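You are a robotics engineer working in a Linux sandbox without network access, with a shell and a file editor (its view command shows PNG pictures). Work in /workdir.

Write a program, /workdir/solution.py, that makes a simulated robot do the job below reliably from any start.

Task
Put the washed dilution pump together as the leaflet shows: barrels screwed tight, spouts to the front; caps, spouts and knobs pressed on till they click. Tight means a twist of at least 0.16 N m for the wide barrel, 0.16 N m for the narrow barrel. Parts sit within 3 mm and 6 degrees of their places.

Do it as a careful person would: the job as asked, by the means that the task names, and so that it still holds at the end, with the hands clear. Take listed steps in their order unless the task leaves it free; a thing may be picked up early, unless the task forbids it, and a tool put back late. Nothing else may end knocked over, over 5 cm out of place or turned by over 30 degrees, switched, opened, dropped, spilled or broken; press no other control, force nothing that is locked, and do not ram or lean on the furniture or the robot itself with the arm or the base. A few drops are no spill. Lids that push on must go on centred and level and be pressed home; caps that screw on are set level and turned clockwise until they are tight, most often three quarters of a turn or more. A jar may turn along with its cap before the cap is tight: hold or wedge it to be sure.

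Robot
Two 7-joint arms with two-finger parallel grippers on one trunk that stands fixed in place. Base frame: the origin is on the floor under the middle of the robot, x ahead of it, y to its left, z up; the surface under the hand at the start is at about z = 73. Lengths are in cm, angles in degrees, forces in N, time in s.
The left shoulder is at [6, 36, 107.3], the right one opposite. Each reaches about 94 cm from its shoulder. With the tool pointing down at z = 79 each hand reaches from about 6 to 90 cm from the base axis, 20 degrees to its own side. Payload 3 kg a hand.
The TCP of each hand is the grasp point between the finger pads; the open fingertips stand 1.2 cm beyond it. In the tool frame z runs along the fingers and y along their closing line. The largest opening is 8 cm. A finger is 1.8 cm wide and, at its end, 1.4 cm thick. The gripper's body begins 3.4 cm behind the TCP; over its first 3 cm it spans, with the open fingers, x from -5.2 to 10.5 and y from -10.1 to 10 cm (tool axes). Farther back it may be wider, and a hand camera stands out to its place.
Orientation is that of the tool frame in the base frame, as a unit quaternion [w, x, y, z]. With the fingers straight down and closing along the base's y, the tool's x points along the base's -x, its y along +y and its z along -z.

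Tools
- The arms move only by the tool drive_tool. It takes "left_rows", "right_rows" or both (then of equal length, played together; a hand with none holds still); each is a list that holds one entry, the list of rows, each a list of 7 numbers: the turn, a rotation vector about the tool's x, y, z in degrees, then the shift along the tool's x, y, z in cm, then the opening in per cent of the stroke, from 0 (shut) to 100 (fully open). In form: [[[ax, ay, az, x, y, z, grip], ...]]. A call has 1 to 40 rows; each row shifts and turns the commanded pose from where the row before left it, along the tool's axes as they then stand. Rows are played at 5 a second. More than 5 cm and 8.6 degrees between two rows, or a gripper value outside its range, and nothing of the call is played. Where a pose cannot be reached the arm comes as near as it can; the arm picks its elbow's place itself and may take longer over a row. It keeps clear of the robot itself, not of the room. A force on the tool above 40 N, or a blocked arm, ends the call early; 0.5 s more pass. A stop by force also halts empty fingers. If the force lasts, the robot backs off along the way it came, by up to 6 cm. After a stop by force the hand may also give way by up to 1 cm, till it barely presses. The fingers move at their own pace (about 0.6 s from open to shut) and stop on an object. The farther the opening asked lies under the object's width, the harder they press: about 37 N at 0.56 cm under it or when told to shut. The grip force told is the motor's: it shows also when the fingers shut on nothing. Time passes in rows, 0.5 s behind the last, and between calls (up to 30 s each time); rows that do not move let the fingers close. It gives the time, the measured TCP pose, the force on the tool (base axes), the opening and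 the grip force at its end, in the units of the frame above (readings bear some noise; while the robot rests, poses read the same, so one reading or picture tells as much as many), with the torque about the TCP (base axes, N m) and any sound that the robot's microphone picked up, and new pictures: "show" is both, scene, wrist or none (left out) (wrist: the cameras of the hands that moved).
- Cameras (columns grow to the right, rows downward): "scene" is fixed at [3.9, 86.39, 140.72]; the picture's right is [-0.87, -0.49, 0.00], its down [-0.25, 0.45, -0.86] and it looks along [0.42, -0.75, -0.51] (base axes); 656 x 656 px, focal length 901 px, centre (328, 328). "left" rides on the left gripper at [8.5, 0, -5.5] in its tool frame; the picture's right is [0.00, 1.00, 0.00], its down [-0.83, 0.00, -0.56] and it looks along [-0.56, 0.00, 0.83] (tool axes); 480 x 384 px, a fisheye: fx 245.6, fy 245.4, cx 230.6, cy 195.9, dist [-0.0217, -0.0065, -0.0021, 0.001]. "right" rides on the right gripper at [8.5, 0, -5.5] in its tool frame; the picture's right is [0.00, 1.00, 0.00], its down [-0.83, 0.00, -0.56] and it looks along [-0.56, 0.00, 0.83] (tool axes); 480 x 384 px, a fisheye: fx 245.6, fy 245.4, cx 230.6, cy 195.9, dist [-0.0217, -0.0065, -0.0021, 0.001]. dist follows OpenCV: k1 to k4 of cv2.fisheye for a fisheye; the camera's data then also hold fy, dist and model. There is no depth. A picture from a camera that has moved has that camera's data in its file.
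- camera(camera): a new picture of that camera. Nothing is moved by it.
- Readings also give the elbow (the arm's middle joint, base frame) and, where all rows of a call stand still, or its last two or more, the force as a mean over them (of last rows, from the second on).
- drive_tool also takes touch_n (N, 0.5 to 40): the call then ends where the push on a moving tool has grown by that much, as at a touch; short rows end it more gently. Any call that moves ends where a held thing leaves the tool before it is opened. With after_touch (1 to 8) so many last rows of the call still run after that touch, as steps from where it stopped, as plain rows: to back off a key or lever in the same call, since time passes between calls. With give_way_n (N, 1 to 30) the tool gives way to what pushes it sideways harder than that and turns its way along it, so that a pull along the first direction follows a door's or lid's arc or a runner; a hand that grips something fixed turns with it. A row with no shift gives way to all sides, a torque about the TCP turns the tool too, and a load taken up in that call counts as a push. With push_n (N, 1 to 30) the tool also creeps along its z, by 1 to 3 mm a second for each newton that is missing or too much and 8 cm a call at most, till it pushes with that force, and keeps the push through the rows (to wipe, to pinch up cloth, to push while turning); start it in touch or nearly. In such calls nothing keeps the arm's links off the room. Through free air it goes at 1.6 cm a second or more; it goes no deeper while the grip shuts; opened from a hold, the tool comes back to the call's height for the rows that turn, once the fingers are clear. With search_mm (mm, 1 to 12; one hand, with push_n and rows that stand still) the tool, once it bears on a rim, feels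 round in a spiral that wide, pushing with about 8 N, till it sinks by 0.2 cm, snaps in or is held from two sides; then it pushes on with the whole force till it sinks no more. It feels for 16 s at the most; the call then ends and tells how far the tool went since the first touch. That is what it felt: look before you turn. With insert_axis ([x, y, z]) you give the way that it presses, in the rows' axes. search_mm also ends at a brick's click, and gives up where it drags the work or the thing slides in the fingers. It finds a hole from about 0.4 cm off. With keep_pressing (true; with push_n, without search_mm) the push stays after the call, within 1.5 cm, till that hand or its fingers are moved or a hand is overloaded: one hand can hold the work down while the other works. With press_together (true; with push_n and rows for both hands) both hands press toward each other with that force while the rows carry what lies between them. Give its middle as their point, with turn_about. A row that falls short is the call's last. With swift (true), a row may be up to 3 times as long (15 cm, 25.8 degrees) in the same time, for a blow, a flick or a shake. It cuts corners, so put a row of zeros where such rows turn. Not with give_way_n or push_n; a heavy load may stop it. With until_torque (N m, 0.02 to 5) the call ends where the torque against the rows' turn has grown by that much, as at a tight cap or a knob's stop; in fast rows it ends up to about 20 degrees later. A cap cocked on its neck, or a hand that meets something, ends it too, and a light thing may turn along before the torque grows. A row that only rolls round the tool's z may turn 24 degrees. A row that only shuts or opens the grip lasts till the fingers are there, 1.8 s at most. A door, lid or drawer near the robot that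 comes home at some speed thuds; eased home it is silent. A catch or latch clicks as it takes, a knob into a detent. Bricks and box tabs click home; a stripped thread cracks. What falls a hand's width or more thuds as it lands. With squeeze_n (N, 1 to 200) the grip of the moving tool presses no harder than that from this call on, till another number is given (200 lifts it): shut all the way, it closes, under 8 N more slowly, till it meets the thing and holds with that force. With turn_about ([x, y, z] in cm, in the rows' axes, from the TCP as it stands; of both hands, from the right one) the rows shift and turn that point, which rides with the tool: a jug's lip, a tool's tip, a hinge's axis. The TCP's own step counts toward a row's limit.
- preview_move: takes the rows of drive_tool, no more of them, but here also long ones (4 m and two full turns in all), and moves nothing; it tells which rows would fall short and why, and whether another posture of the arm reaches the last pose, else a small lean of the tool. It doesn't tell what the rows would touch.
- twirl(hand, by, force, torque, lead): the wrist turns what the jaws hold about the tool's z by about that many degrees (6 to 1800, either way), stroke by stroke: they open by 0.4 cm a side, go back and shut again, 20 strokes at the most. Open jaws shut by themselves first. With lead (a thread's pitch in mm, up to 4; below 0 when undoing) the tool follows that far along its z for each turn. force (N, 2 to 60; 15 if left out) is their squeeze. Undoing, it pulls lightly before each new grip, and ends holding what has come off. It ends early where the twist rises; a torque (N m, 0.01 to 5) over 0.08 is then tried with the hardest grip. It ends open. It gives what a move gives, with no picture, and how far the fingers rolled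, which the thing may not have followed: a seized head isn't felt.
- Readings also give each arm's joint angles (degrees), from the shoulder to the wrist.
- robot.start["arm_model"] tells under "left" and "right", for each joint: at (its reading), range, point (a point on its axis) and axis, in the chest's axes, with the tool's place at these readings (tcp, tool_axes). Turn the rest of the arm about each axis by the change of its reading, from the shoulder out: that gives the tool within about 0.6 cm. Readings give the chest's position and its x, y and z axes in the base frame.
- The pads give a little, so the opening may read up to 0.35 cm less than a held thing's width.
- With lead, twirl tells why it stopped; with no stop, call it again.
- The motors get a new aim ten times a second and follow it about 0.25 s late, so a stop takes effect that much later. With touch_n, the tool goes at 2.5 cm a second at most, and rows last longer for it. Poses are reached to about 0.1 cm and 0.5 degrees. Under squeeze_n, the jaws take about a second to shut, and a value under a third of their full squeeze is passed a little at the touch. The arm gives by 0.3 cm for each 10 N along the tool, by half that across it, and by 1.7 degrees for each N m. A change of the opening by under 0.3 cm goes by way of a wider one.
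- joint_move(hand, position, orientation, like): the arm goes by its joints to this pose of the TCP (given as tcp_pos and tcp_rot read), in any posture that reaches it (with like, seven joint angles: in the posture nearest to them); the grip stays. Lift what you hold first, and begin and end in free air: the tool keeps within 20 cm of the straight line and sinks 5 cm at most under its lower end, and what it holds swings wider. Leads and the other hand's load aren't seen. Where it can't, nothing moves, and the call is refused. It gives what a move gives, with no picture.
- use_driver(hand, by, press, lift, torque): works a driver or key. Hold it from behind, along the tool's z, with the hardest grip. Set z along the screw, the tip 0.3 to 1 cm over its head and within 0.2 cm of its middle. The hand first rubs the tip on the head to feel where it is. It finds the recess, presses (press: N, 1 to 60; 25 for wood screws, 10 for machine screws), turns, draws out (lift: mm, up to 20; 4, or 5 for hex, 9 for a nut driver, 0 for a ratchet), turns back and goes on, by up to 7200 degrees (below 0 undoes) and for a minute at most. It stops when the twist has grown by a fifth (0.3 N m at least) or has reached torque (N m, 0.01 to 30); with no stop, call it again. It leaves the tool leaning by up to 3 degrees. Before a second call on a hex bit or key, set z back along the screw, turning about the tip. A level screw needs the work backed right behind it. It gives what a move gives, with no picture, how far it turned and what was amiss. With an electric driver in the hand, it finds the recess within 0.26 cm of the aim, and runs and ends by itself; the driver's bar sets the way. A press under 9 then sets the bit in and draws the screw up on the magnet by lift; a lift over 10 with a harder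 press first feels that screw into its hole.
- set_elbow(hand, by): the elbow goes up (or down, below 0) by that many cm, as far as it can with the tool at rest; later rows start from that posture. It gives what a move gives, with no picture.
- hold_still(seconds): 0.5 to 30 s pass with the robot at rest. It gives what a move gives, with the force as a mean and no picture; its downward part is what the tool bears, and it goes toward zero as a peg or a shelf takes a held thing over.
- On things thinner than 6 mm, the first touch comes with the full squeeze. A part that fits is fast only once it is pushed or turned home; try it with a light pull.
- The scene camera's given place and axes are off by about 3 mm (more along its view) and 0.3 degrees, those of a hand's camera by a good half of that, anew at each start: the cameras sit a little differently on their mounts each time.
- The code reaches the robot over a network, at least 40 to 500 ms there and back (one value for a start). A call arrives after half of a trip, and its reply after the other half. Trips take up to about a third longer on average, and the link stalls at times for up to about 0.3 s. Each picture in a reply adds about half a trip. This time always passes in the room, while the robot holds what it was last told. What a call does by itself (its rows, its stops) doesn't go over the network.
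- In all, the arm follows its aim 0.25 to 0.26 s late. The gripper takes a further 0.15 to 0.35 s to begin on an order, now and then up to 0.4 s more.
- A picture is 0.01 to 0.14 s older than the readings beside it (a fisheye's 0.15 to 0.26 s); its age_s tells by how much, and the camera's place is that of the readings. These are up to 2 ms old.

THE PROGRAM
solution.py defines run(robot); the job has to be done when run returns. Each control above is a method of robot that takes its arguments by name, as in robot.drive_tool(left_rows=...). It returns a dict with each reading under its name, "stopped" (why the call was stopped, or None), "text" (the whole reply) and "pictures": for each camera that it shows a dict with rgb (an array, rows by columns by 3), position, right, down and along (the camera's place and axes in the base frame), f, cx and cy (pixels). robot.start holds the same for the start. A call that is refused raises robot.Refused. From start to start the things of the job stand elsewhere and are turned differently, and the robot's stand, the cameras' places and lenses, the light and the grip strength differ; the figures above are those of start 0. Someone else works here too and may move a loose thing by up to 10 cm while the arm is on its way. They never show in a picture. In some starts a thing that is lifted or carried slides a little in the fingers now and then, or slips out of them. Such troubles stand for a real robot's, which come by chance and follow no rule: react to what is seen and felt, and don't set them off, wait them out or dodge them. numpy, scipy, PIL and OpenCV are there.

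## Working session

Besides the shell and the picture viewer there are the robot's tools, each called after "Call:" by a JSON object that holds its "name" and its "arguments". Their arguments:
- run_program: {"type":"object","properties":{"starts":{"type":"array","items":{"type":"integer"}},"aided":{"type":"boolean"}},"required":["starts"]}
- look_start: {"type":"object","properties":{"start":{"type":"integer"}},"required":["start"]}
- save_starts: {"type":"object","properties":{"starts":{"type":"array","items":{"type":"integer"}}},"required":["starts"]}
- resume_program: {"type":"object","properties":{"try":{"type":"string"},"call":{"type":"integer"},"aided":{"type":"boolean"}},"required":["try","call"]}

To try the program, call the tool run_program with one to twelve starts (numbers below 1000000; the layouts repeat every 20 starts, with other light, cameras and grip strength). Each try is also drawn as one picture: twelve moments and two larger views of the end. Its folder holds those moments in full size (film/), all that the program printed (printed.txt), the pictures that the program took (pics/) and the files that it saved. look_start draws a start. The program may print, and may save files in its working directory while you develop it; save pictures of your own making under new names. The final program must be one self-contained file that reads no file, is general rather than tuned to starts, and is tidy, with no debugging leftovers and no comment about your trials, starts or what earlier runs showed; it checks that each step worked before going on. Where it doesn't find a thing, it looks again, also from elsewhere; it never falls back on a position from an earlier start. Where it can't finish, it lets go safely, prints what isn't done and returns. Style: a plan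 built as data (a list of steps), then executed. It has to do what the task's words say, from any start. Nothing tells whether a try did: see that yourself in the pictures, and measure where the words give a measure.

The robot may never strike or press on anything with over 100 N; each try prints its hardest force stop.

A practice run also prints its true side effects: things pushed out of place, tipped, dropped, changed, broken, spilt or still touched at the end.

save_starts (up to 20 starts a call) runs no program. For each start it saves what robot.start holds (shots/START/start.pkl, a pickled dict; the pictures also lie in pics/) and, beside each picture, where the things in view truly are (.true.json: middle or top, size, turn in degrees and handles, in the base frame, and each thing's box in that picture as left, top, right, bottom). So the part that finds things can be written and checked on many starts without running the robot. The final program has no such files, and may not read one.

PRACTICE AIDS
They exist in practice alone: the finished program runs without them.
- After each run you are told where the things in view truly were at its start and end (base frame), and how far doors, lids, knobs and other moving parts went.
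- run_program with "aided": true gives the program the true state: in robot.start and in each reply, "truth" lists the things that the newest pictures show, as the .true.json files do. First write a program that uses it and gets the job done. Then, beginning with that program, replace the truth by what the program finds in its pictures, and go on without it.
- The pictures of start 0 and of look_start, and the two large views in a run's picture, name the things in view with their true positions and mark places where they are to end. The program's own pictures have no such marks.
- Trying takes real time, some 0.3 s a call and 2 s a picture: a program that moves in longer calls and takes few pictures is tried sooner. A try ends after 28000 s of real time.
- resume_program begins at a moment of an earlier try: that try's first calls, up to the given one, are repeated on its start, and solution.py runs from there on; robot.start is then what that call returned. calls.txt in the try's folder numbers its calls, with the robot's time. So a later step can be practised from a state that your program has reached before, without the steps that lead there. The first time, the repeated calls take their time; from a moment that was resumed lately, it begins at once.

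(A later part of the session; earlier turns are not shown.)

Call:
{"name": "run_program", "arguments": {"starts": [1,3,4,6,7,10,11,12], "aided": true}}

```text
start 1: the program ran to its end; ended at 25 s after 8 calls; force stops 0; side effects: none; picture: runs/014_start1/film.png
truly, at the start (base frame, cm): large valve ball middle [31.8, 33.5, 73.9], turned -68.0 degrees; blue valve cage middle [56.8, 11.9, 75.1], turned 167.0 degrees; wide plunger middle [46.9, 21.5, 78.5], turned 138.0 degrees; small valve ball middle [81.4, -0.7, 74.4], turned 130.0 degrees; orange valve cage middle [73.8, -10.7, 75.1], turned -73.0 degrees; narrow plunger middle [68.5, -17.1, 78.5], turned -179.0 degrees; handle bar middle [73.1, -23.0, 75.2], turned -179.0 degrees; wide barrel middle [61.8, 18.2, 78.0], turned -98.0 degrees; blue barrel cap middle [71.8, 10.1, 73.6], turned 87.0 degrees; spout middle [60.0, 26.3, 77.2], turned 180.0 degrees; red knob middle [53.6, 42.6, 73.9], turned -156.0 degrees; narrow barrel middle [77.0, -16.9, 78.0], turned -179.0 degrees; orange barrel cap middle [75.1, -30.8, 73.6], turned 61.0 degrees; spout middle [77.8, -8.3, 77.2], turned -179.0 degrees; red knob middle [80.8, 9.7, 73.9], turned 99.0 degrees; white spray button middle [51.2, -35.5, 83.9], slid to -0.0 (shut 0.0, open 0.5)
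truly, at the end (base frame, cm): large valve ball middle [31.8, 33.5, 73.9], turned -68.0 degrees; blue valve cage middle [56.8, 11.9, 75.1], turned 167.0 degrees; wide plunger middle [46.9, 21.5, 78.5], turned 138.0 degrees; small valve ball middle [81.4, -0.7, 74.4], turned 130.0 degrees; orange valve cage middle [73.8, -10.7, 75.1], turned -73.0 degrees; narrow plunger middle [68.5, -17.1, 78.5], turned -179.0 degrees; handle bar middle [73.1, -23.0, 75.2], turned -179.0 degrees; wide barrel middle [61.8, 18.2, 78.0], turned -98.0 degrees; blue barrel cap middle [71.8, 10.1, 73.6], turned 87.0 degrees; spout middle [60.0, 26.3, 77.2], turned 180.0 degrees; red knob middle [53.6, 42.6, 73.9], turned -156.0 degrees; narrow barrel middle [77.0, -16.9, 78.0], turned -179.0 degrees; orange barrel cap middle [75.1, -30.8, 73.6], turned 61.0 degrees; spout middle [77.8, -8.3, 77.2], turned -179.0 degrees; red knob middle [80.8, 9.7, 73.9], turned 99.0 degrees; flip lid of the solution bottle middle [74.4, -38.9, 89.3], turned to -0.0 degrees (shut 0.0, open 150.0)
truly, parts that move: white spray button slides from 0 (shut) to 5 (open) mm: -0 at the start, -0 to -0 on the way, -0 at the end; blue spray button slides from 0 (shut) to 5 (open) mm: -0 at the start, -0 to -0 on the way, -0 at the end; flip lid of the solution bottle turns from 0 (shut) to 150 (open) degrees: -0 at the start, -0 to -0 on the way, -0 at the end; green spray button slides from 0 (shut) to 5 (open) mm: -0 at the start, -0 to -0 on the way, -0 at the end

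start 3: the program ran to its end; ended at 24 s after 8 calls; force stops 0; side effects: none; picture: runs/014_start3/film.png
truly, at the start (base frame, cm): large valve ball middle [39.7, 11.3, 73.9], turned 3.0 degrees; blue valve cage middle [56.4, 36.5, 75.1], turned 101.0 degrees; wide plunger middle [41.0, 20.7, 77.7], turned -150.0 degrees; small valve ball middle [72.0, -2.1, 73.6], turned 43.0 degrees; orange valve cage middle [81.5, 5.4, 74.3], turned 79.0 degrees; narrow plunger middle [78.0, -18.8, 78.5], turned 180.0 degrees; handle bar middle [82.5, -24.8, 75.2], turned 180.0 degrees; wide barrel middle [71.2, 12.8, 78.0], turned -49.0 degrees; blue barrel cap middle [61.4, 8.4, 74.4], turned 88.0 degrees; spout middle [68.8, 24.9, 77.2], turned 180.0 degrees; red knob middle [56.2, 11.7, 74.7], turned -4.0 degrees; narrow barrel middle [86.5, -18.8, 78.0], turned 180.0 degrees; orange barrel cap middle [80.2, -31.3, 73.6], turned 171.0 degrees; spout middle [87.5, -10.2, 77.2], turned 180.0 degrees; red knob middle [81.8, -4.8, 74.7], turned 104.0 degrees; white spray button middle [61.2, -35.5, 83.9], slid to -0.0 (shut 0.0, open 0.5)
truly, at the end (base frame, cm): large valve ball middle [39.7, 11.3, 73.9], turned 3.0 degrees; blue valve cage middle [56.4, 36.5, 75.1], turned 101.0 degrees; wide plunger middle [41.0, 20.7, 77.7], turned -150.0 degrees; small valve ball middle [72.0, -2.1, 73.6], turned 43.0 degrees; orange valve cage middle [81.5, 5.4, 74.3], turned 79.0 degrees; narrow plunger middle [78.0, -18.8, 78.5], turned 180.0 degrees; handle bar middle [82.5, -24.8, 75.2], turned 180.0 degrees; wide barrel middle [71.2, 12.8, 78.0], turned -49.0 degrees; blue barrel cap middle [61.4, 8.4, 74.4], turned 88.0 degrees; spout middle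 [68.8, 24.9, 77.2], turned 180.0 degrees; red knob middle [56.2, 11.7, 74.7], turned -4.0 degrees; narrow barrel middle [86.5, -18.8, 78.0], turned 180.0 degrees; orange barrel cap middle [80.2, -31.3, 73.6], turned 171.0 degrees; spout middle [87.5, -10.2, 77.2], turned 180.0 degrees; red knob middle [81.8, -4.8, 74.7], turned 104.0 degrees; flip lid of the solution bottle middle [84.4, -38.9, 89.3], turned to -0.0 degrees (shut 0.0, open 150.0)
truly, parts that move: white spray button slides from 0 (shut) to 5 (open) mm: -0 at the start, -0 to -0 on the way, -0 at the end; blue spray button slides from 0 (shut) to 5 (open) mm: -0 at the start, -0 to -0 on the way, -0 at the end; green spray button slides from 0 (shut) to 5 (open) mm: -0 at the start, -0 to -0 on the way, -0 at the end; flip lid of the solution bottle turns from 0 (shut) to 150 (open) degrees: -0 at the start, -0 to -0 on the way, -0 at the end

start 4: the program ran to its end; ended at 24 s after 8 calls; force stops 0; side effects: none; picture: runs/014_start4/film.png
truly, at the start (base frame, cm): large valve ball middle [34.0, 27.1, 73.9], turned 132.0 degrees; blue valve cage middle [41.2, 18.0, 74.3], turned -36.0 degrees; wide plunger middle [58.2, 36.6, 78.5], turned 94.0 degrees; small valve ball middle [75.3, -0.3, 74.4], turned -153.0 degrees; orange valve cage middle [83.5, -14.8, 74.0], turned 82.0 degrees; narrow plunger middle [68.0, -18.8, 78.5], turned 180.0 degrees; handle bar middle [72.5, -24.8, 75.2], turned 180.0 degrees; wide barrel middle [62.2, 13.7, 78.0], turned -171.0 degrees; blue barrel cap middle [50.4, 37.2, 74.4], turned -76.0 degrees; spout middle [60.2, 25.2, 77.2], turned -179.0 degrees; red knob middle [79.8, 17.2, 73.9], turned -110.0 degrees; narrow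 barrel middle [76.5, -18.8, 78.0], turned 180.0 degrees; orange barrel cap middle [76.6, 9.7, 73.6], turned -94.0 degrees; spout middle [77.5, -10.2, 77.2], turned 180.0 degrees; red knob middle [66.5, -31.3, 73.9], turned 15.0 degrees; white spray button middle [51.2, -35.5, 83.9], slid to -0.0 (shut 0.0, open 0.5)
truly, at the end (base frame, cm): large valve ball middle [34.0, 27.1, 73.9], turned 132.0 degrees; blue valve cage middle [41.2, 18.0, 74.3], turned -36.0 degrees; wide plunger middle [58.2, 36.6, 78.5], turned 94.0 degrees; small valve ball middle [75.3, -0.3, 74.4], turned -153.0 degrees; orange valve cage middle [83.5, -14.8, 74.0], turned 82.0 degrees; narrow plunger middle [68.0, -18.8, 78.5], turned 180.0 degrees; handle bar middle [72.5, -24.8, 75.2], turned 180.0 degrees; wide barrel middle [62.2, 13.7, 78.0], turned -171.0 degrees; blue barrel cap middle [50.4, 37.2, 74.4], turned -76.0 degrees; spout middle [60.2, 25.2, 77.2], turned -179.0 degrees; red knob middle [79.8, 17.2, 73.9], turned -110.0 degrees; narrow barrel middle [76.5, -18.8, 78.0], turned 180.0 degrees; orange barrel cap middle [76.6, 9.7, 73.6], turned -94.0 degrees; spout middle [77.5, -10.2, 77.2], turned 180.0 degrees; red knob middle [66.5, -31.3, 73.9], turned 15.0 degrees; flip lid of the solution bottle middle [74.4, -38.9, 89.3], turned to -0.0 degrees (shut 0.0, open 150.0)
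truly, parts that move: white spray button slides from 0 (shut) to 5 (open) mm: -0 at the start, -0 to -0 on the way, -0 at the end; blue spray button slides from 0 (shut) to 5 (open) mm: -0 at the start, -0 to -0 on the way, -0 at the end; flip lid of the solution bottle turns from 0 (shut) to 150 (open) degrees: -0 at the start, -0 to -0 on the way, -0 at the end; green spray button slides from 0 (shut) to 5 (open) mm: -0 at the start, -0 to -0 on the way, -0 at the end

start 6: the program ran to its end; ended at 28 s after 8 calls; force stops 0; side effects: none; picture: runs/014_start6/film.png
truly, at the start (base frame, cm): large valve ball middle [55.0, 18.9, 74.7], turned -160.0 degrees; blue valve cage middle [46.2, 22.1, 75.1], turned 160.0 degrees; wide plunger middle [59.7, 27.2, 78.5], turned 139.0 degrees; small valve ball middle [78.6, 6.5, 73.6], turned 50.0 degrees; orange valve cage middle [74.4, -23.3, 75.1], turned -15.0 degrees; narrow plunger middle [68.5, -27.6, 78.5], turned 178.0 degrees; handle bar middle [72.9, -33.7, 75.2], turned 178.0 degrees; wide barrel middle [59.7, 1.4, 78.0], turned -168.0 degrees; blue barrel cap middle [45.8, -0.1, 74.2], turned -68.0 degrees; spout middle [59.3, 16.8, 77.2], turned -178.0 degrees; red knob middle [67.2, 1.5, 73.9], turned -28.0 degrees; narrow barrel middle [77.0, -27.8, 78.0], turned 178.0 degrees; orange barrel cap middle [80.1, 0.3, 73.6], turned 46.0 degrees; spout middle [78.3, -19.2, 77.2], turned 178.0 degrees; red knob middle [73.0, -1.0, 73.9], turned -138.0 degrees; blue spray button middle [52.0, 35.0, 83.7], slid to -0.0 (shut 0.0, open 0.5)
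truly, at the end (base frame, cm): large valve ball middle [55.0, 18.9, 74.7], turned -160.0 degrees; blue valve cage middle [46.2, 22.1, 75.1], turned 160.0 degrees; wide plunger middle [59.7, 27.2, 78.5], turned 139.0 degrees; small valve ball middle [78.6, 6.5, 73.6], turned 50.0 degrees; orange valve cage middle [74.4, -23.3, 75.1], turned -15.0 degrees; narrow plunger middle [68.5, -27.6, 78.5], turned 178.0 degrees; handle bar middle [72.9, -33.7, 75.2], turned 178.0 degrees; wide barrel middle [59.7, 1.4, 78.0], turned -168.0 degrees; blue barrel cap middle [45.8, -0.1, 74.2], turned -68.0 degrees; spout middle [59.3, 16.8, 77.2], turned -178.0 degrees; red knob middle [67.2, 1.5, 73.9], turned -28.0 degrees; narrow barrel middle [77.0, -27.8, 78.0], turned 178.0 degrees; orange barrel cap middle [80.1, 0.3, 73.6], turned 46.0 degrees; spout middle [78.3, -19.2, 77.2], turned 178.0 degrees; red knob middle [73.0, -1.0, 73.9], turned -138.0 degrees; flip lid of the solution bottle middle [74.4, -48.9, 89.3], turned to -0.0 degrees (shut 0.0, open 150.0)
truly, parts that move: blue spray button slides from 0 (shut) to 5 (open) mm: -0 at the start, -0 to -0 on the way, -0 at the end; white spray button slides from 0 (shut) to 5 (open) mm: -0 at the start, -0 to -0 on the way, -0 at the end; flip lid of the solution bottle turns from 0 (shut) to 150 (open) degrees: -0 at the start, -0 to -0 on the way, -0 at the end; green spray button slides from 0 (shut) to 5 (open) mm: -0 at the start, -0 to -0 on the way, -0 at the end

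start 7: the program ran to its end; ended at 28 s after 8 calls; force stops 0; side effects: none; picture: runs/014_start7/film.png
truly, at the start (base frame, cm): large valve ball middle [46.7, 12.8, 73.9], turned -112.0 degrees; blue valve cage middle [31.5, 16.1, 74.3], turned -177.0 degrees; wide plunger middle [61.7, 27.4, 78.5], turned -178.0 degrees; small valve ball middle [68.9, -21.9, 74.4], turned -111.0 degrees; orange valve cage middle [73.2, -13.8, 75.1], turned -40.0 degrees; narrow plunger middle [73.0, -23.8, 78.5], turned 180.0 degrees; handle bar middle [77.5, -29.8, 75.2], turned 180.0 degrees; wide barrel middle [66.7, 4.3, 78.0], turned 160.0 degrees; blue barrel cap middle [44.5, 34.5, 73.6], turned 151.0 degrees; spout middle [65.0, 21.3, 77.2], turned 180.0 degrees; red knob middle [66.0, 15.7, 74.7], turned 157.0 degrees; narrow barrel middle [81.5, -23.8, 78.0], turned 180.0 degrees; orange barrel cap middle [75.0, 0.1, 73.6], turned -155.0 degrees; spout middle [82.5, -15.2, 77.2], turned 180.0 degrees; red knob middle [80.7, -7.2, 74.7], turned -91.0 degrees; white spray button middle [56.2, -40.5, 83.9], slid to -0.0 (shut 0.0, open 0.5)
truly, at the end (base frame, cm): large valve ball middle [46.7, 12.8, 73.9], turned -112.0 degrees; blue valve cage middle [31.5, 16.1, 74.3], turned -177.0 degrees; wide plunger middle [61.7, 27.4, 78.5], turned -178.0 degrees; small valve ball middle [68.9, -21.9, 74.4], turned -111.0 degrees; orange valve cage middle [73.2, -13.8, 75.1], turned -40.0 degrees; narrow plunger middle [73.0, -23.8, 78.5], turned 180.0 degrees; handle bar middle [77.5, -29.8, 75.2], turned 180.0 degrees; wide barrel middle [66.7, 4.3, 78.0], turned 160.0 degrees; blue barrel cap middle [44.5, 34.5, 73.6], turned 151.0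 degrees; spout middle [65.0, 21.3, 77.2], turned 180.0 degrees; red knob middle [66.0, 15.7, 74.7], turned 157.0 degrees; narrow barrel middle [81.5, -23.8, 78.0], turned 180.0 degrees; orange barrel cap middle [75.0, 0.1, 73.6], turned -155.0 degrees; spout middle [82.5, -15.2, 77.2], turned 180.0 degrees; red knob middle [80.7, -7.2, 74.7], turned -91.0 degrees; flip lid of the solution bottle middle [79.4, -43.9, 89.3], turned to -0.0 degrees (shut 0.0, open 150.0)
truly, parts that move: white spray button slides from 0 (shut) to 5 (open) mm: -0 at the start, -0 to -0 on the way, -0 at the end; blue spray button slides from 0 (shut) to 5 (open) mm: -0 at the start, -0 to -0 on the way, -0 at the end; green spray button slides from 0 (shut) to 5 (open) mm: -0 at the start, -0 to -0 on the way, -0 at the end; flip lid of the solution bottle turns from 0 (shut) to 150 (open) degrees: -0 at the start, -0 to -0 on the way, -0 at the end

start 10: the program ran to its end; ended at 27 s after 8 calls; force stops 0; side effects: none; picture: runs/014_start10/film.png
truly, at the start (base frame, cm): large valve ball middle [37.2, 23.1, 73.9], turned -135.0 degrees; blue valve cage middle [71.9, 16.4, 74.3], turned -162.0 degrees; wide plunger middle [44.1, 17.6, 78.1], turned 18.0 degrees; small valve ball middle [60.9, -30.8, 73.6], turned -42.0 degrees; orange valve cage middle [74.0, 9.6, 74.3], turned 142.0 degrees; narrow plunger middle [68.0, -18.8, 78.5], turned -180.0 degrees; handle bar middle [72.5, -24.8, 75.2], turned -180.0 degrees; wide barrel middle [57.3, 14.0, 78.0], turned -79.0 degrees; blue barrel cap middle [45.5, 35.8, 74.3], turned -126.0 degrees; spout middle [60.0, 26.3, 77.2], turned -180.0 degrees; red knob middle [51.3, 40.2, 74.0],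 turned -172.0 degrees; narrow barrel middle [76.5, -18.8, 78.0], turned -180.0 degrees; orange barrel cap middle [81.0, -1.1, 74.4], turned 103.0 degrees; spout middle [77.5, -10.2, 77.2], turned -180.0 degrees; red knob middle [71.1, -13.1, 74.7], turned 160.0 degrees; white spray button middle [51.3, -35.5, 83.9], slid to -0.0 (shut 0.0, open 0.5)
truly, at the end (base frame, cm): large valve ball middle [37.2, 23.1, 73.9], turned -135.0 degrees; blue valve cage middle [71.9, 16.4, 74.3], turned -162.0 degrees; wide plunger middle [44.1, 17.6, 78.1], turned 18.0 degrees; small valve ball middle [60.9, -30.8, 73.6], turned -42.0 degrees; orange valve cage middle [74.0, 9.6, 74.3], turned 142.0 degrees; narrow plunger middle [68.0, -18.8, 78.5], turned -180.0 degrees; handle bar middle [72.5, -24.8, 75.2], turned -180.0 degrees; wide barrel middle [57.3, 14.0, 78.0], turned -79.0 degrees; blue barrel cap middle [45.5, 35.8, 74.3], turned -126.0 degrees; spout middle [60.0, 26.3, 77.2], turned -180.0 degrees; red knob middle [51.3, 40.2, 74.0], turned -172.0 degrees; narrow barrel middle [76.5, -18.8, 78.0], turned -180.0 degrees; orange barrel cap middle [81.0, -1.1, 74.4], turned 103.0 degrees; spout middle [77.5, -10.2, 77.2], turned -180.0 degrees; red knob middle [71.1, -13.1, 74.7], turned 160.0 degrees; flip lid of the solution bottle middle [74.4, -38.8, 89.3], turned to -0.0 degrees (shut 0.0, open 150.0)
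truly, parts that move: white spray button slides from 0 (shut) to 5 (open) mm: -0 at the start, -0 to -0 on the way, -0 at the end; blue spray button slides from 0 (shut) to 5 (open) mm: -0 at the start, -0 to -0 on the way, -0 at the end; flip lid of the solution bottle turns from 0 (shut) to 150 (open) degrees: -0 at the start, -0 to -0 on the way, -0 at the end; green spray button slides from 0 (shut) to 5 (open) mm: -0 at the start, -0 to -0 on the way, -0 at the end

start 11: the program ran to its end; ended at 27 s after 8 calls; force stops 0; side effects: none; picture: runs/014_start11/film.png
truly, at the start (base frame, cm): large valve ball middle [50.2, 9.8, 74.7], turned -13.0 degrees; blue valve cage middle [56.3, 34.4, 75.1], turned 140.0 degrees; wide plunger middle [73.3, 16.5, 77.7], turned -132.0 degrees; small valve ball middle [82.5, -2.0, 73.6], turned -145.0 degrees; orange valve cage middle [63.1, 3.3, 74.3], turned 170.0 degrees; narrow plunger middle [68.0, -18.8, 78.5], turned 180.0 degrees; handle bar middle [72.5, -24.8, 75.2], turned 180.0 degrees; wide barrel middle [62.5, 12.9, 78.0], turned -43.0 degrees; blue barrel cap middle [38.8, 30.5, 73.6], turned 10.0 degrees; spout middle [61.0, 25.0, 77.2], turned 178.0 degrees; red knob middle [38.0, 0.8, 73.9], turned 66.0 degrees; narrow barrel middle [76.5, -18.8, 78.0], turned 180.0 degrees; orange barrel cap middle [71.9, 0.7, 74.4], turned 106.0 degrees; spout middle [77.5, -10.2, 77.2], turned 180.0 degrees; red knob middle [81.4, 5.4, 73.9], turned 36.0 degrees; green spray button middle [63.0, 47.0, 83.9], slid to -0.0 (shut 0.0, open 0.5)
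truly, at the end (base frame, cm): large valve ball middle [50.2, 9.8, 74.7], turned -13.0 degrees; blue valve cage middle [56.3, 34.4, 75.1], turned 140.0 degrees; wide plunger middle [73.3, 16.5, 77.7], turned -132.0 degrees; small valve ball middle [82.5, -2.0, 73.6], turned -145.0 degrees; orange valve cage middle [63.1, 3.3, 74.3], turned 170.0 degrees; narrow plunger middle [68.0, -18.8, 78.5], turned 180.0 degrees; handle bar middle [72.5, -24.8, 75.2], turned 180.0 degrees; wide barrel middle [62.5, 12.9, 78.0], turned -43.0 degrees; blue barrel cap middle [38.8, 30.5, 73.6], turned 10.0 degrees; spout middle [61.0, 25.0, 77.2], turned 178.0 degrees; red knob middle [38.0, 0.8, 73.9], turned 66.0 degrees; narrow barrel middle [76.5, -18.8, 78.0], turned 180.0 degrees; orange barrel cap middle [71.9, 0.7, 74.4], turned 106.0 degrees; spout middle [77.5, -10.2, 77.2], turned 180.0 degrees; red knob middle [81.4, 5.4, 73.9], turned 36.0 degrees; flip lid of the solution bottle middle [74.4, -38.9, 89.3], turned to -0.0 degrees (shut 0.0, open 150.0)
truly, parts that move: green spray button slides from 0 (shut) to 5 (open) mm: -0 at the start, -0 to -0 on the way, -0 at the end; blue spray button slides from 0 (shut) to 5 (open) mm: -0 at the start, -0 to -0 on the way, -0 at the end; white spray button slides from 0 (shut) to 5 (open) mm: -0 at the start, -0 to -0 on the way, -0 at the end; flip lid of the solution bottle turns from 0 (shut) to 150 (open) degrees: -0 at the start, -0 to -0 on the way, -0 at the end

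start 12: the program ran to its end; ended at 29 s after 8 calls; force stops 0; side effects: none; picture: runs/014_start12/film.png
truly, at the start (base frame, cm): large valve ball middle [37.6, 23.3, 73.9], turned 150.0 degrees; blue valve cage middle [52.0, 27.0, 75.1], turned -117.0 degrees; wide plunger middle [33.8, 39.4, 77.7], turned -139.0 degrees; small valve ball middle [71.8, -18.6, 74.4], turned -131.0 degrees; orange valve cage middle [55.9, -28.3, 74.3], turned 33.0 degrees; narrow plunger middle [67.1, -17.5, 78.5], turned 177.0 degrees; handle bar middle [71.2, -23.8, 75.2], turned 177.0 degrees; wide barrel middle [63.6, 10.5, 78.0], turned 173.0 degrees; blue barrel cap middle [76.6, 16.8, 73.6], turned 179.0 degrees; spout middle [60.7, 25.2, 77.2], turned -177.0 degrees; red knob middle [31.2, 13.9, 73.9], turned 35.0 degrees; narrow barrel middle [76.8, -16.4, 78.0], turned 121.0 degrees; orange barrel cap middle [75.6, 2.3, 74.4], turned 101.0 degrees; spout middle [77.1, -9.5, 77.2], turned 177.0 degrees; red knob middle [76.4, -30.8, 73.9], turned 65.0 degrees; pink spray button middle [58.2, -38.2, 83.7], slid to -0.0 (shut 0.0, open 0.5)
truly, at the end (base frame, cm): large valve ball middle [37.6, 23.3, 73.9], turned 150.0 degrees; blue valve cage middle [52.0, 27.0, 75.1], turned -117.0 degrees; wide plunger middle [33.8, 39.4, 77.7], turned -139.0 degrees; small valve ball middle [71.8, -18.6, 74.4], turned -131.0 degrees; orange valve cage middle [55.9, -28.3, 74.3], turned 33.0 degrees; narrow plunger middle [67.1, -17.5, 78.5], turned 177.0 degrees; handle bar middle [71.2, -23.8, 75.2], turned 177.0 degrees; wide barrel middle [63.6, 10.5, 78.0], turned 173.0 degrees; blue barrel cap middle [76.6, 16.8, 73.6], turned 179.0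 degrees; spout middle [60.7, 25.2, 77.2], turned -177.0 degrees; red knob middle [31.2, 13.9, 73.9], turned 35.0 degrees; narrow barrel middle [76.8, -16.4, 78.0], turned 121.0 degrees; orange barrel cap middle [75.6, 2.3, 74.4], turned 101.0 degrees; spout middle [77.1, -9.5, 77.2], turned 177.0 degrees; red knob middle [76.4, -30.8, 73.9], turned 65.0 degrees; flip lid of the solution bottle middle [74.4, -38.9, 89.3], turned to -0.0 degrees (shut 0.0, open 150.0)
truly, parts that move: pink spray button slides from 0 (shut) to 5 (open) mm: -0 at the start, -0 to -0 on the way, -0 at the end; blue spray button slides from 0 (shut) to 5 (open) mm: -0 at the start, -0 to -0 on the way, -0 at the end; white spray button slides from 0 (shut) to 5 (open) mm: -0 at the start, -0 to -0 on the way, -0 at the end; flip lid of the solution bottle turns from 0 (shut) to 150 (open) degrees: -0 at the start, -0 to -0 on the way, -0 at the end; green spray button slides from 0 (shut) to 5 (open) mm: -0 at the start, -0 to -0 on the way, -0 at the end
```

Call:
{"name": "run_program", "arguments": {"starts": [13,15,16,17,18,19], "aided": true}}

```text
start 13: the program ran to its end; ended at 24 s after 8 calls; force stops 0; side effects: none; picture: runs/015_start13/film.png
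truly, at the start (base frame, cm): large valve ball middle [44.6, 32.1, 73.9], turned 150.0 degrees; blue valve cage middle [63.7, 32.0, 75.1], turned -45.0 degrees; wide plunger middle [54.8, 4.7, 78.5], turned 20.0 degrees; small valve ball middle [67.8, 0.3, 73.6], turned 114.0 degrees; orange valve cage middle [85.7, 1.0, 74.3], turned 70.0 degrees; narrow plunger middle [72.8, -24.7, 78.5], turned -177.0 degrees; handle bar middle [77.6, -30.5, 75.2], turned -177.0 degrees; wide barrel middle [63.3, 9.8, 78.0], turned 57.0 degrees; blue barrel cap middle [81.4, 9.4, 73.6], turned 113.0 degrees; spout middle [65.0, 21.3, 77.2], turned 180.0 degrees; red knob middle [56.8, 20.5, 74.7], turned -81.0 degrees; narrow barrel middle [81.3, -24.3, 78.0], turned -177.0 degrees; orange barrel cap middle [76.9, -16.5, 74.4], turned 178.0 degrees; spout middle [81.9, -15.7, 77.2], turned -177.0 degrees; red knob middle [70.3, -5.9, 74.7], turned -171.0 degrees; white spray button middle [56.2, -40.5, 83.9], slid to -0.0 (shut 0.0, open 0.5)
truly, at the end (base frame, cm): large valve ball middle [44.6, 32.1, 73.9], turned 150.0 degrees; blue valve cage middle [63.7, 32.0, 75.1], turned -45.0 degrees; wide plunger middle [54.8, 4.7, 78.5], turned 20.0 degrees; small valve ball middle [67.8, 0.3, 73.6], turned 114.0 degrees; orange valve cage middle [85.7, 1.0, 74.3], turned 70.0 degrees; narrow plunger middle [72.8, -24.7, 78.5], turned -177.0 degrees; handle bar middle [77.6, -30.5, 75.2], turned -177.0 degrees; wide barrel middle [63.3, 9.8, 78.0], turned 57.0 degrees; blue barrel cap middle [81.4, 9.4, 73.6], turned 113.0 degrees; spout middle [65.0, 21.3, 77.2], turned 180.0 degrees; red knob middle [56.8, 20.5, 74.7], turned -81.0 degrees; narrow barrel middle [81.3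, -24.3, 78.0], turned -177.0 degrees; orange barrel cap middle [76.9, -16.5, 74.4], turned 178.0 degrees; spout middle [81.9, -15.7, 77.2], turned -177.0 degrees; red knob middle [70.3, -5.9, 74.7], turned -171.0 degrees; flip lid of the solution bottle middle [79.4, -43.9, 89.3], turned to -0.0 degrees (shut 0.0, open 150.0)
truly, parts that move: white spray button slides from 0 (shut) to 5 (open) mm: -0 at the start, -0 to -0 on the way, -0 at the end; blue spray button slides from 0 (shut) to 5 (open) mm: -0 at the start, -0 to -0 on the way, -0 at the end; green spray button slides from 0 (shut) to 5 (open) mm: -0 at the start, -0 to -0 on the way, -0 at the end; flip lid of the solution bottle turns from 0 (shut) to 150 (open) degrees: -0 at the start, -0 to -0 on the way, -0 at the end

start 15: the program ran to its end; ended at 22 s after 8 calls; force stops 0; side effects: none; picture: runs/015_start15/film.png
truly, at the start (base frame, cm): large valve ball middle [41.3, 31.3, 73.9], turned 58.0 degrees; blue valve cage middle [49.4, 16.5, 74.4], turned 47.0 degrees; wide plunger middle [33.0, 22.3, 77.7], turned -65.0 degrees; small valve ball middle [74.2, 11.8, 73.6], turned 42.0 degrees; orange valve cage middle [78.3, -10.6, 75.1], turned 79.0 degrees; narrow plunger middle [72.6, -22.8, 78.5], turned -179.0 degrees; handle bar middle [77.2, -28.7, 75.2], turned -179.0 degrees; wide barrel middle [62.9, 7.9, 78.0], turned -25.0 degrees; blue barrel cap middle [40.7, 7.0, 73.6], turned 94.0 degrees; spout middle [65.0, 21.3, 77.2], turned 180.0 degrees; red knob middle [54.2, 30.2, 74.7], turned -4.0 degrees; narrow barrel middle [80.2, -20.7, 78.0], turned 115.0 degrees; orange barrel cap middle [79.8, 11.1, 73.6], turned -97.0 degrees; spout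 middle [81.9, -13.9, 77.2], turned -179.0 degrees; red knob middle [69.4, -16.3, 74.7], turned 112.0 degrees; blue spray button middle [57.0, 40.0, 83.7], slid to -0.0 (shut 0.0, open 0.5)
truly, at the end (base frame, cm): large valve ball middle [41.3, 31.3, 73.9], turned 58.0 degrees; blue valve cage middle [49.4, 16.5, 74.4], turned 47.0 degrees; wide plunger middle [33.0, 22.3, 77.7], turned -65.0 degrees; small valve ball middle [74.2, 11.8, 73.6], turned 42.0 degrees; orange valve cage middle [78.3, -10.6, 75.1], turned 79.0 degrees; narrow plunger middle [72.6, -22.8, 78.5], turned -179.0 degrees; handle bar middle [77.2, -28.7, 75.2], turned -179.0 degrees; wide barrel middle [62.9, 7.9, 78.0], turned -25.0 degrees; blue barrel cap middle [40.7, 7.0, 73.6], turned 94.0 degrees; spout middle [65.0, 21.3, 77.2], turned 180.0 degrees; red knob middle [54.2, 30.2, 74.7], turned -4.0 degrees; narrow barrel middle [80.2, -20.7, 78.0], turned 115.0 degrees; orange barrel cap middle [79.8, 11.1, 73.6], turned -97.0 degrees; spout middle [81.9, -13.9, 77.2], turned -179.0 degrees; red knob middle [69.4, -16.3, 74.7], turned 112.0 degrees; flip lid of the solution bottle middle [79.4, -43.9, 89.3], turned to -0.0 degrees (shut 0.0, open 150.0)
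truly, parts that move: blue spray button slides from 0 (shut) to 5 (open) mm: -0 at the start, -0 to -0 on the way, -0 at the end; white spray button slides from 0 (shut) to 5 (open) mm: -0 at the start, -0 to -0 on the way, -0 at the end; green spray button slides from 0 (shut) to 5 (open) mm: -0 at the start, -0 to -0 on the way, -0 at the end; flip lid of the solution bottle turns from 0 (shut) to 150 (open) degrees: -0 at the start, -0 to -0 on the way, -0 at the end

start 16: the program ran to its end; ended at 22 s after 8 calls; force stops 0; side effects: none; picture: runs/015_start16/film.png
truly, at the start (base frame, cm): large valve ball middle [50.9, 33.3, 73.9], turned 103.0 degrees; blue valve cage middle [40.8, 33.4, 74.3], turned -93.0 degrees; wide plunger middle [63.8, 28.1, 78.5], turned -52.0 degrees; small valve ball middle [80.3, 9.0, 73.6], turned 165.0 degrees; orange valve cage middle [83.3, -10.3, 75.1], turned -23.0 degrees; narrow plunger middle [78.0, -18.8, 78.5], turned 180.0 degrees; handle bar middle [82.5, -24.8, 75.2], turned 180.0 degrees; wide barrel middle [69.0, 17.7, 78.0], turned 180.0 degrees; blue barrel cap middle [63.0, 11.0, 74.4], turned -92.0 degrees; spout middle [70.0, 26.3, 77.2], turned 180.0 degrees; red knob middle [79.5, 14.9, 73.9], turned -69.0 degrees; narrow barrel middle [84.5, -19.7, 78.0], turned 44.0 degrees; orange barrel cap middle [76.8, 3.4, 74.1], turned -23.0 degrees; spout middle [87.5, -10.2, 77.2], turned 180.0 degrees; red knob middle [89.7, -19.6, 74.7], turned 17.0 degrees; blue spray button middle [62.0, 45.0, 83.7], slid to -0.0 (shut 0.0, open 0.5)
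truly, at the end (base frame, cm): large valve ball middle [50.9, 33.3, 73.9], turned 103.0 degrees; blue valve cage middle [40.8, 33.4, 74.3], turned -93.0 degrees; wide plunger middle [63.8, 28.1, 78.5], turned -52.0 degrees; small valve ball middle [80.3, 9.0, 73.6], turned 165.0 degrees; orange valve cage middle [83.3, -10.3, 75.1], turned -23.0 degrees; narrow plunger middle [78.0, -18.8, 78.5], turned 180.0 degrees; handle bar middle [82.5, -24.8, 75.2], turned 180.0 degrees; wide barrel middle [69.0, 17.7, 78.0], turned 180.0 degrees; blue barrel cap middle [63.0, 11.0, 74.4], turned -92.0 degrees; spout middle [70.0, 26.3, 77.2], turned 180.0 degrees; red knob middle [79.5, 14.9, 73.9], turned -69.0 degrees; narrow barrel middle [84.5, -19.7, 78.0], turned 44.0 degrees; orange barrel cap middle [76.8, 3.4, 74.1], turned -23.0 degrees; spout middle [87.5, -10.2, 77.2], turned 180.0 degrees; red knob middle [89.7, -19.6, 74.7], turned 17.0 degrees; flip lid of the solution bottle middle [84.4, -38.9, 89.3], turned to -0.0 degrees (shut 0.0, open 150.0)
truly, parts that move: blue spray button slides from 0 (shut) to 5 (open) mm: -0 at the start, -0 to -0 on the way, -0 at the end; white spray button slides from 0 (shut) to 5 (open) mm: -0 at the start, -0 to -0 on the way, -0 at the end; green spray button slides from 0 (shut) to 5 (open) mm: -0 at the start, -0 to -0 on the way, -0 at the end; flip lid of the solution bottle turns from 0 (shut) to 150 (open) degrees: -0 at the start, -0 to -0 on the way, -0 at the end

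start 17: the program ran to its end; ended at 26 s after 8 calls; force stops 0; side effects: none; picture: runs/015_start17/film.png
truly, at the start (base frame, cm): large valve ball middle [57.4, 7.5, 73.9], turned 6.0 degrees; blue valve cage middle [43.4, 28.4, 74.3], turned -134.0 degrees; wide plunger middle [58.0, 13.8, 78.5], turned 145.0 degrees; small valve ball middle [70.7, -26.0, 73.6], turned -112.0 degrees; orange valve cage middle [90.5, 9.9, 74.3], turned 99.0 degrees; narrow plunger middle [79.1, -19.5, 78.5], turned 178.0 degrees; handle bar middle [83.4, -25.6, 75.2], turned 178.0 degrees; wide barrel middle [70.0, 14.5, 78.0], turned -32.0 degrees; blue barrel cap middle [45.2, 21.9, 73.6], turned 89.0 degrees; spout middle [70.0, 26.3, 77.2], turned 180.0 degrees; red knob middle [70.0, 41.3, 73.9], turned -49.0 degrees; narrow barrel middle [87.6, -19.7, 78.0], turned 178.0 degrees; orange barrel cap middle [75.5, 0.2, 74.3], turned -44.0 degrees; spout middle [88.8, -11.1, 77.2], turned 178.0 degrees; red knob middle [82.8, 5.9, 73.9], turned -97.0 degrees; white spray button middle [61.2, -35.5, 83.9], slid to -0.0 (shut 0.0, open 0.5)
truly, at the end (base frame, cm): large valve ball middle [57.4, 7.5, 73.9], turned 6.0 degrees; blue valve cage middle [43.4, 28.4, 74.3], turned -134.0 degrees; wide plunger middle [58.0, 13.8, 78.5], turned 145.0 degrees; small valve ball middle [70.7, -26.0, 73.6], turned -112.0 degrees; orange valve cage middle [90.5, 9.9, 74.3], turned 99.0 degrees; narrow plunger middle [79.1, -19.5, 78.5], turned 178.0 degrees; handle bar middle [83.4, -25.6, 75.2], turned 178.0 degrees; wide barrel middle [70.0, 14.5, 78.0], turned -32.0 degrees; blue barrel cap middle [45.2, 21.9, 73.6], turned 89.0 degrees; spout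 middle [70.0, 26.3, 77.2], turned 180.0 degrees; red knob middle [70.0, 41.3, 73.9], turned -49.0 degrees; narrow barrel middle [87.6, -19.7, 78.0], turned 178.0 degrees; orange barrel cap middle [75.5, 0.2, 74.3], turned -44.0 degrees; spout middle [88.8, -11.1, 77.2], turned 178.0 degrees; red knob middle [82.8, 5.9, 73.9], turned -97.0 degrees; flip lid of the solution bottle middle [84.4, -38.9, 89.3], turned to -0.0 degrees (shut 0.0, open 150.0)
truly, parts that move: white spray button slides from 0 (shut) to 5 (open) mm: -0 at the start, -0 to -0 on the way, -0 at the end; blue spray button slides from 0 (shut) to 5 (open) mm: -0 at the start, -0 to -0 on the way, -0 at the end; green spray button slides from 0 (shut) to 5 (open) mm: -0 at the start, -0 to -0 on the way, -0 at the end; flip lid of the solution bottle turns from 0 (shut) to 150 (open) degrees: -0 at the start, -0 to -0 on the way, -0 at the end

start 18: the program ran to its end; ended at 26 s after 8 calls; force stops 0; side effects: none; picture: runs/015_start18/film.png
truly, at the start (base frame, cm): large valve ball middle [67.5, -5.9, 73.9], turned -137.0 degrees; blue valve cage middle [85.1, -4.7, 75.1], turned 95.0 degrees; wide plunger middle [86.0, -35.7, 78.0], turned 23.0 degrees; small valve ball middle [58.4, -6.3, 73.6], turned -105.0 degrees; orange valve cage middle [62.5, -1.4, 74.3], turned -177.0 degrees; narrow plunger middle [67.0, 23.8, 78.5], turned 0.0 degrees; handle bar middle [62.5, 29.8, 75.2], turned 0.0 degrees; wide barrel middle [74.8, -10.8, 78.0], turned 43.0 degrees; blue barrel cap middle [74.2, -29.1, 74.4], turned 103.0 degrees; spout middle [75.0, -21.3, 77.2], turned 0.0 degrees; red knob middle [73.4, 1.6, 73.9], turned 36.0 degrees; narrow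 barrel middle [59.2, 25.0, 78.0], turned 102.0 degrees; orange barrel cap middle [55.7, 1.0, 73.6], turned 180.0 degrees; spout middle [57.5, 15.2, 77.2], turned 0.0 degrees; red knob middle [73.9, 5.0, 74.2], turned 136.0 degrees; flip lid of the solution bottle middle [60.6, 43.8, 89.3], turned to -0.0 degrees (shut 0.0, open 150.0)
truly, at the end (base frame, cm): large valve ball middle [67.5, -5.9, 73.9], turned -137.0 degrees; blue valve cage middle [85.1, -4.7, 75.1], turned 95.0 degrees; wide plunger middle [86.0, -35.7, 78.0], turned 23.0 degrees; small valve ball middle [58.4, -6.3, 73.6], turned -105.0 degrees; orange valve cage middle [62.5, -1.4, 74.3], turned -177.0 degrees; narrow plunger middle [67.0, 23.8, 78.5], turned 0.0 degrees; handle bar middle [62.5, 29.8, 75.2], turned 0.0 degrees; wide barrel middle [74.8, -10.8, 78.0], turned 43.0 degrees; blue barrel cap middle [74.2, -29.1, 74.4], turned 103.0 degrees; spout middle [75.0, -21.3, 77.2], turned 0.0 degrees; red knob middle [73.4, 1.6, 73.9], turned 36.0 degrees; narrow barrel middle [59.2, 25.0, 78.0], turned 102.0 degrees; orange barrel cap middle [55.7, 1.0, 73.6], turned 180.0 degrees; spout middle [57.5, 15.2, 77.2], turned 0.0 degrees; red knob middle [73.9, 5.0, 74.2], turned 136.0 degrees; green spray button middle [72.0, -42.0, 83.9], slid to -0.0 (shut 0.0, open 0.5)
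truly, parts that move: flip lid of the solution bottle turns from 0 (shut) to 150 (open) degrees: -0 at the start, -0 to -0 on the way, -0 at the end; green spray button slides from 0 (shut) to 5 (open) mm: -0 at the start, -0 to -0 on the way, -0 at the end

start 19: the program ran to its end; ended at 24 s after 8 calls; force stops 0; side effects: none; picture: runs/015_start19/film.png
truly, at the start (base frame, cm): large valve ball middle [36.2, 31.6, 73.9], turned 167.0 degrees; blue valve cage middle [44.9, 13.1, 74.3], turned -167.0 degrees; wide plunger middle [83.5, 0.6, 77.7], turned -83.0 degrees; small valve ball middle [70.9, -4.1, 74.4], turned -175.0 degrees; orange valve cage middle [76.2, 2.4, 74.3], turned 32.0 degrees; narrow plunger middle [73.0, -23.8, 78.5], turned -180.0 degrees; handle bar middle [77.5, -29.8, 75.2], turned -180.0 degrees; wide barrel middle [66.4, 7.2, 78.0], turned -173.0 degrees; blue barrel cap middle [61.6, 32.5, 74.4], turned -3.0 degrees; spout middle [65.9, 22.8, 77.2], turned -177.0 degrees; red knob middle [53.2, 6.9, 74.7], turned 105.0 degrees; narrow barrel middle [81.5, -23.8, 78.0], turned -180.0 degrees; orange barrel cap middle [68.0, -24.3, 74.3], turned -92.0 degrees; spout middle [82.5, -15.2, 77.2], turned -180.0 degrees; red knob middle [71.4, -12.9, 74.7], turned -38.0 degrees; white spray button middle [56.3, -40.5, 83.9], slid to -0.0 (shut 0.0, open 0.5)
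truly, at the end (base frame, cm): large valve ball middle [36.2, 31.6, 73.9], turned 167.0 degrees; blue valve cage middle [44.9, 13.1, 74.3], turned -167.0 degrees; wide plunger middle [83.5, 0.6, 77.7], turned -83.0 degrees; small valve ball middle [70.9, -4.1, 74.4], turned -175.0 degrees; orange valve cage middle [76.2, 2.4, 74.3], turned 32.0 degrees; narrow plunger middle [73.0, -23.8, 78.5], turned -180.0 degrees; handle bar middle [77.5, -29.8, 75.2], turned -180.0 degrees; wide barrel middle [66.4, 7.2, 78.0], turned -173.0 degrees; blue barrel cap middle [61.6, 32.5, 74.4], turned -3.0 degrees; spout middle [65.9, 22.8, 77.2], turned -177.0 degrees; red knob middle [53.2, 6.9, 74.7], turned 105.0 degrees; narrow barrel middle [81.5, -23.8, 78.0], turned -180.0 degrees; orange barrel cap middle [68.0, -24.3, 74.3], turned -92.0 degrees; spout middle [82.5, -15.2, 77.2], turned -180.0 degrees; red knob middle [71.4, -12.9, 74.7], turned -38.0 degrees; flip lid of the solution bottle middle [79.4, -43.8, 89.3], turned to -0.0 degrees (shut 0.0, open 150.0)
truly, parts that move: white spray button slides from 0 (shut) to 5 (open) mm: -0 at the start, -0 to -0 on the way, -0 at the end; blue spray button slides from 0 (shut) to 5 (open) mm: -0 at the start, -0 to -0 on the way, -0 at the end; green spray button slides from 0 (shut) to 5 (open) mm: -0 at the start, -0 to -0 on the way, -0 at the end; flip lid of the solution bottle turns from 0 (shut) to 150 (open) degrees: -0 at the start, -0 to -0 on the way, -0 at the end
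```

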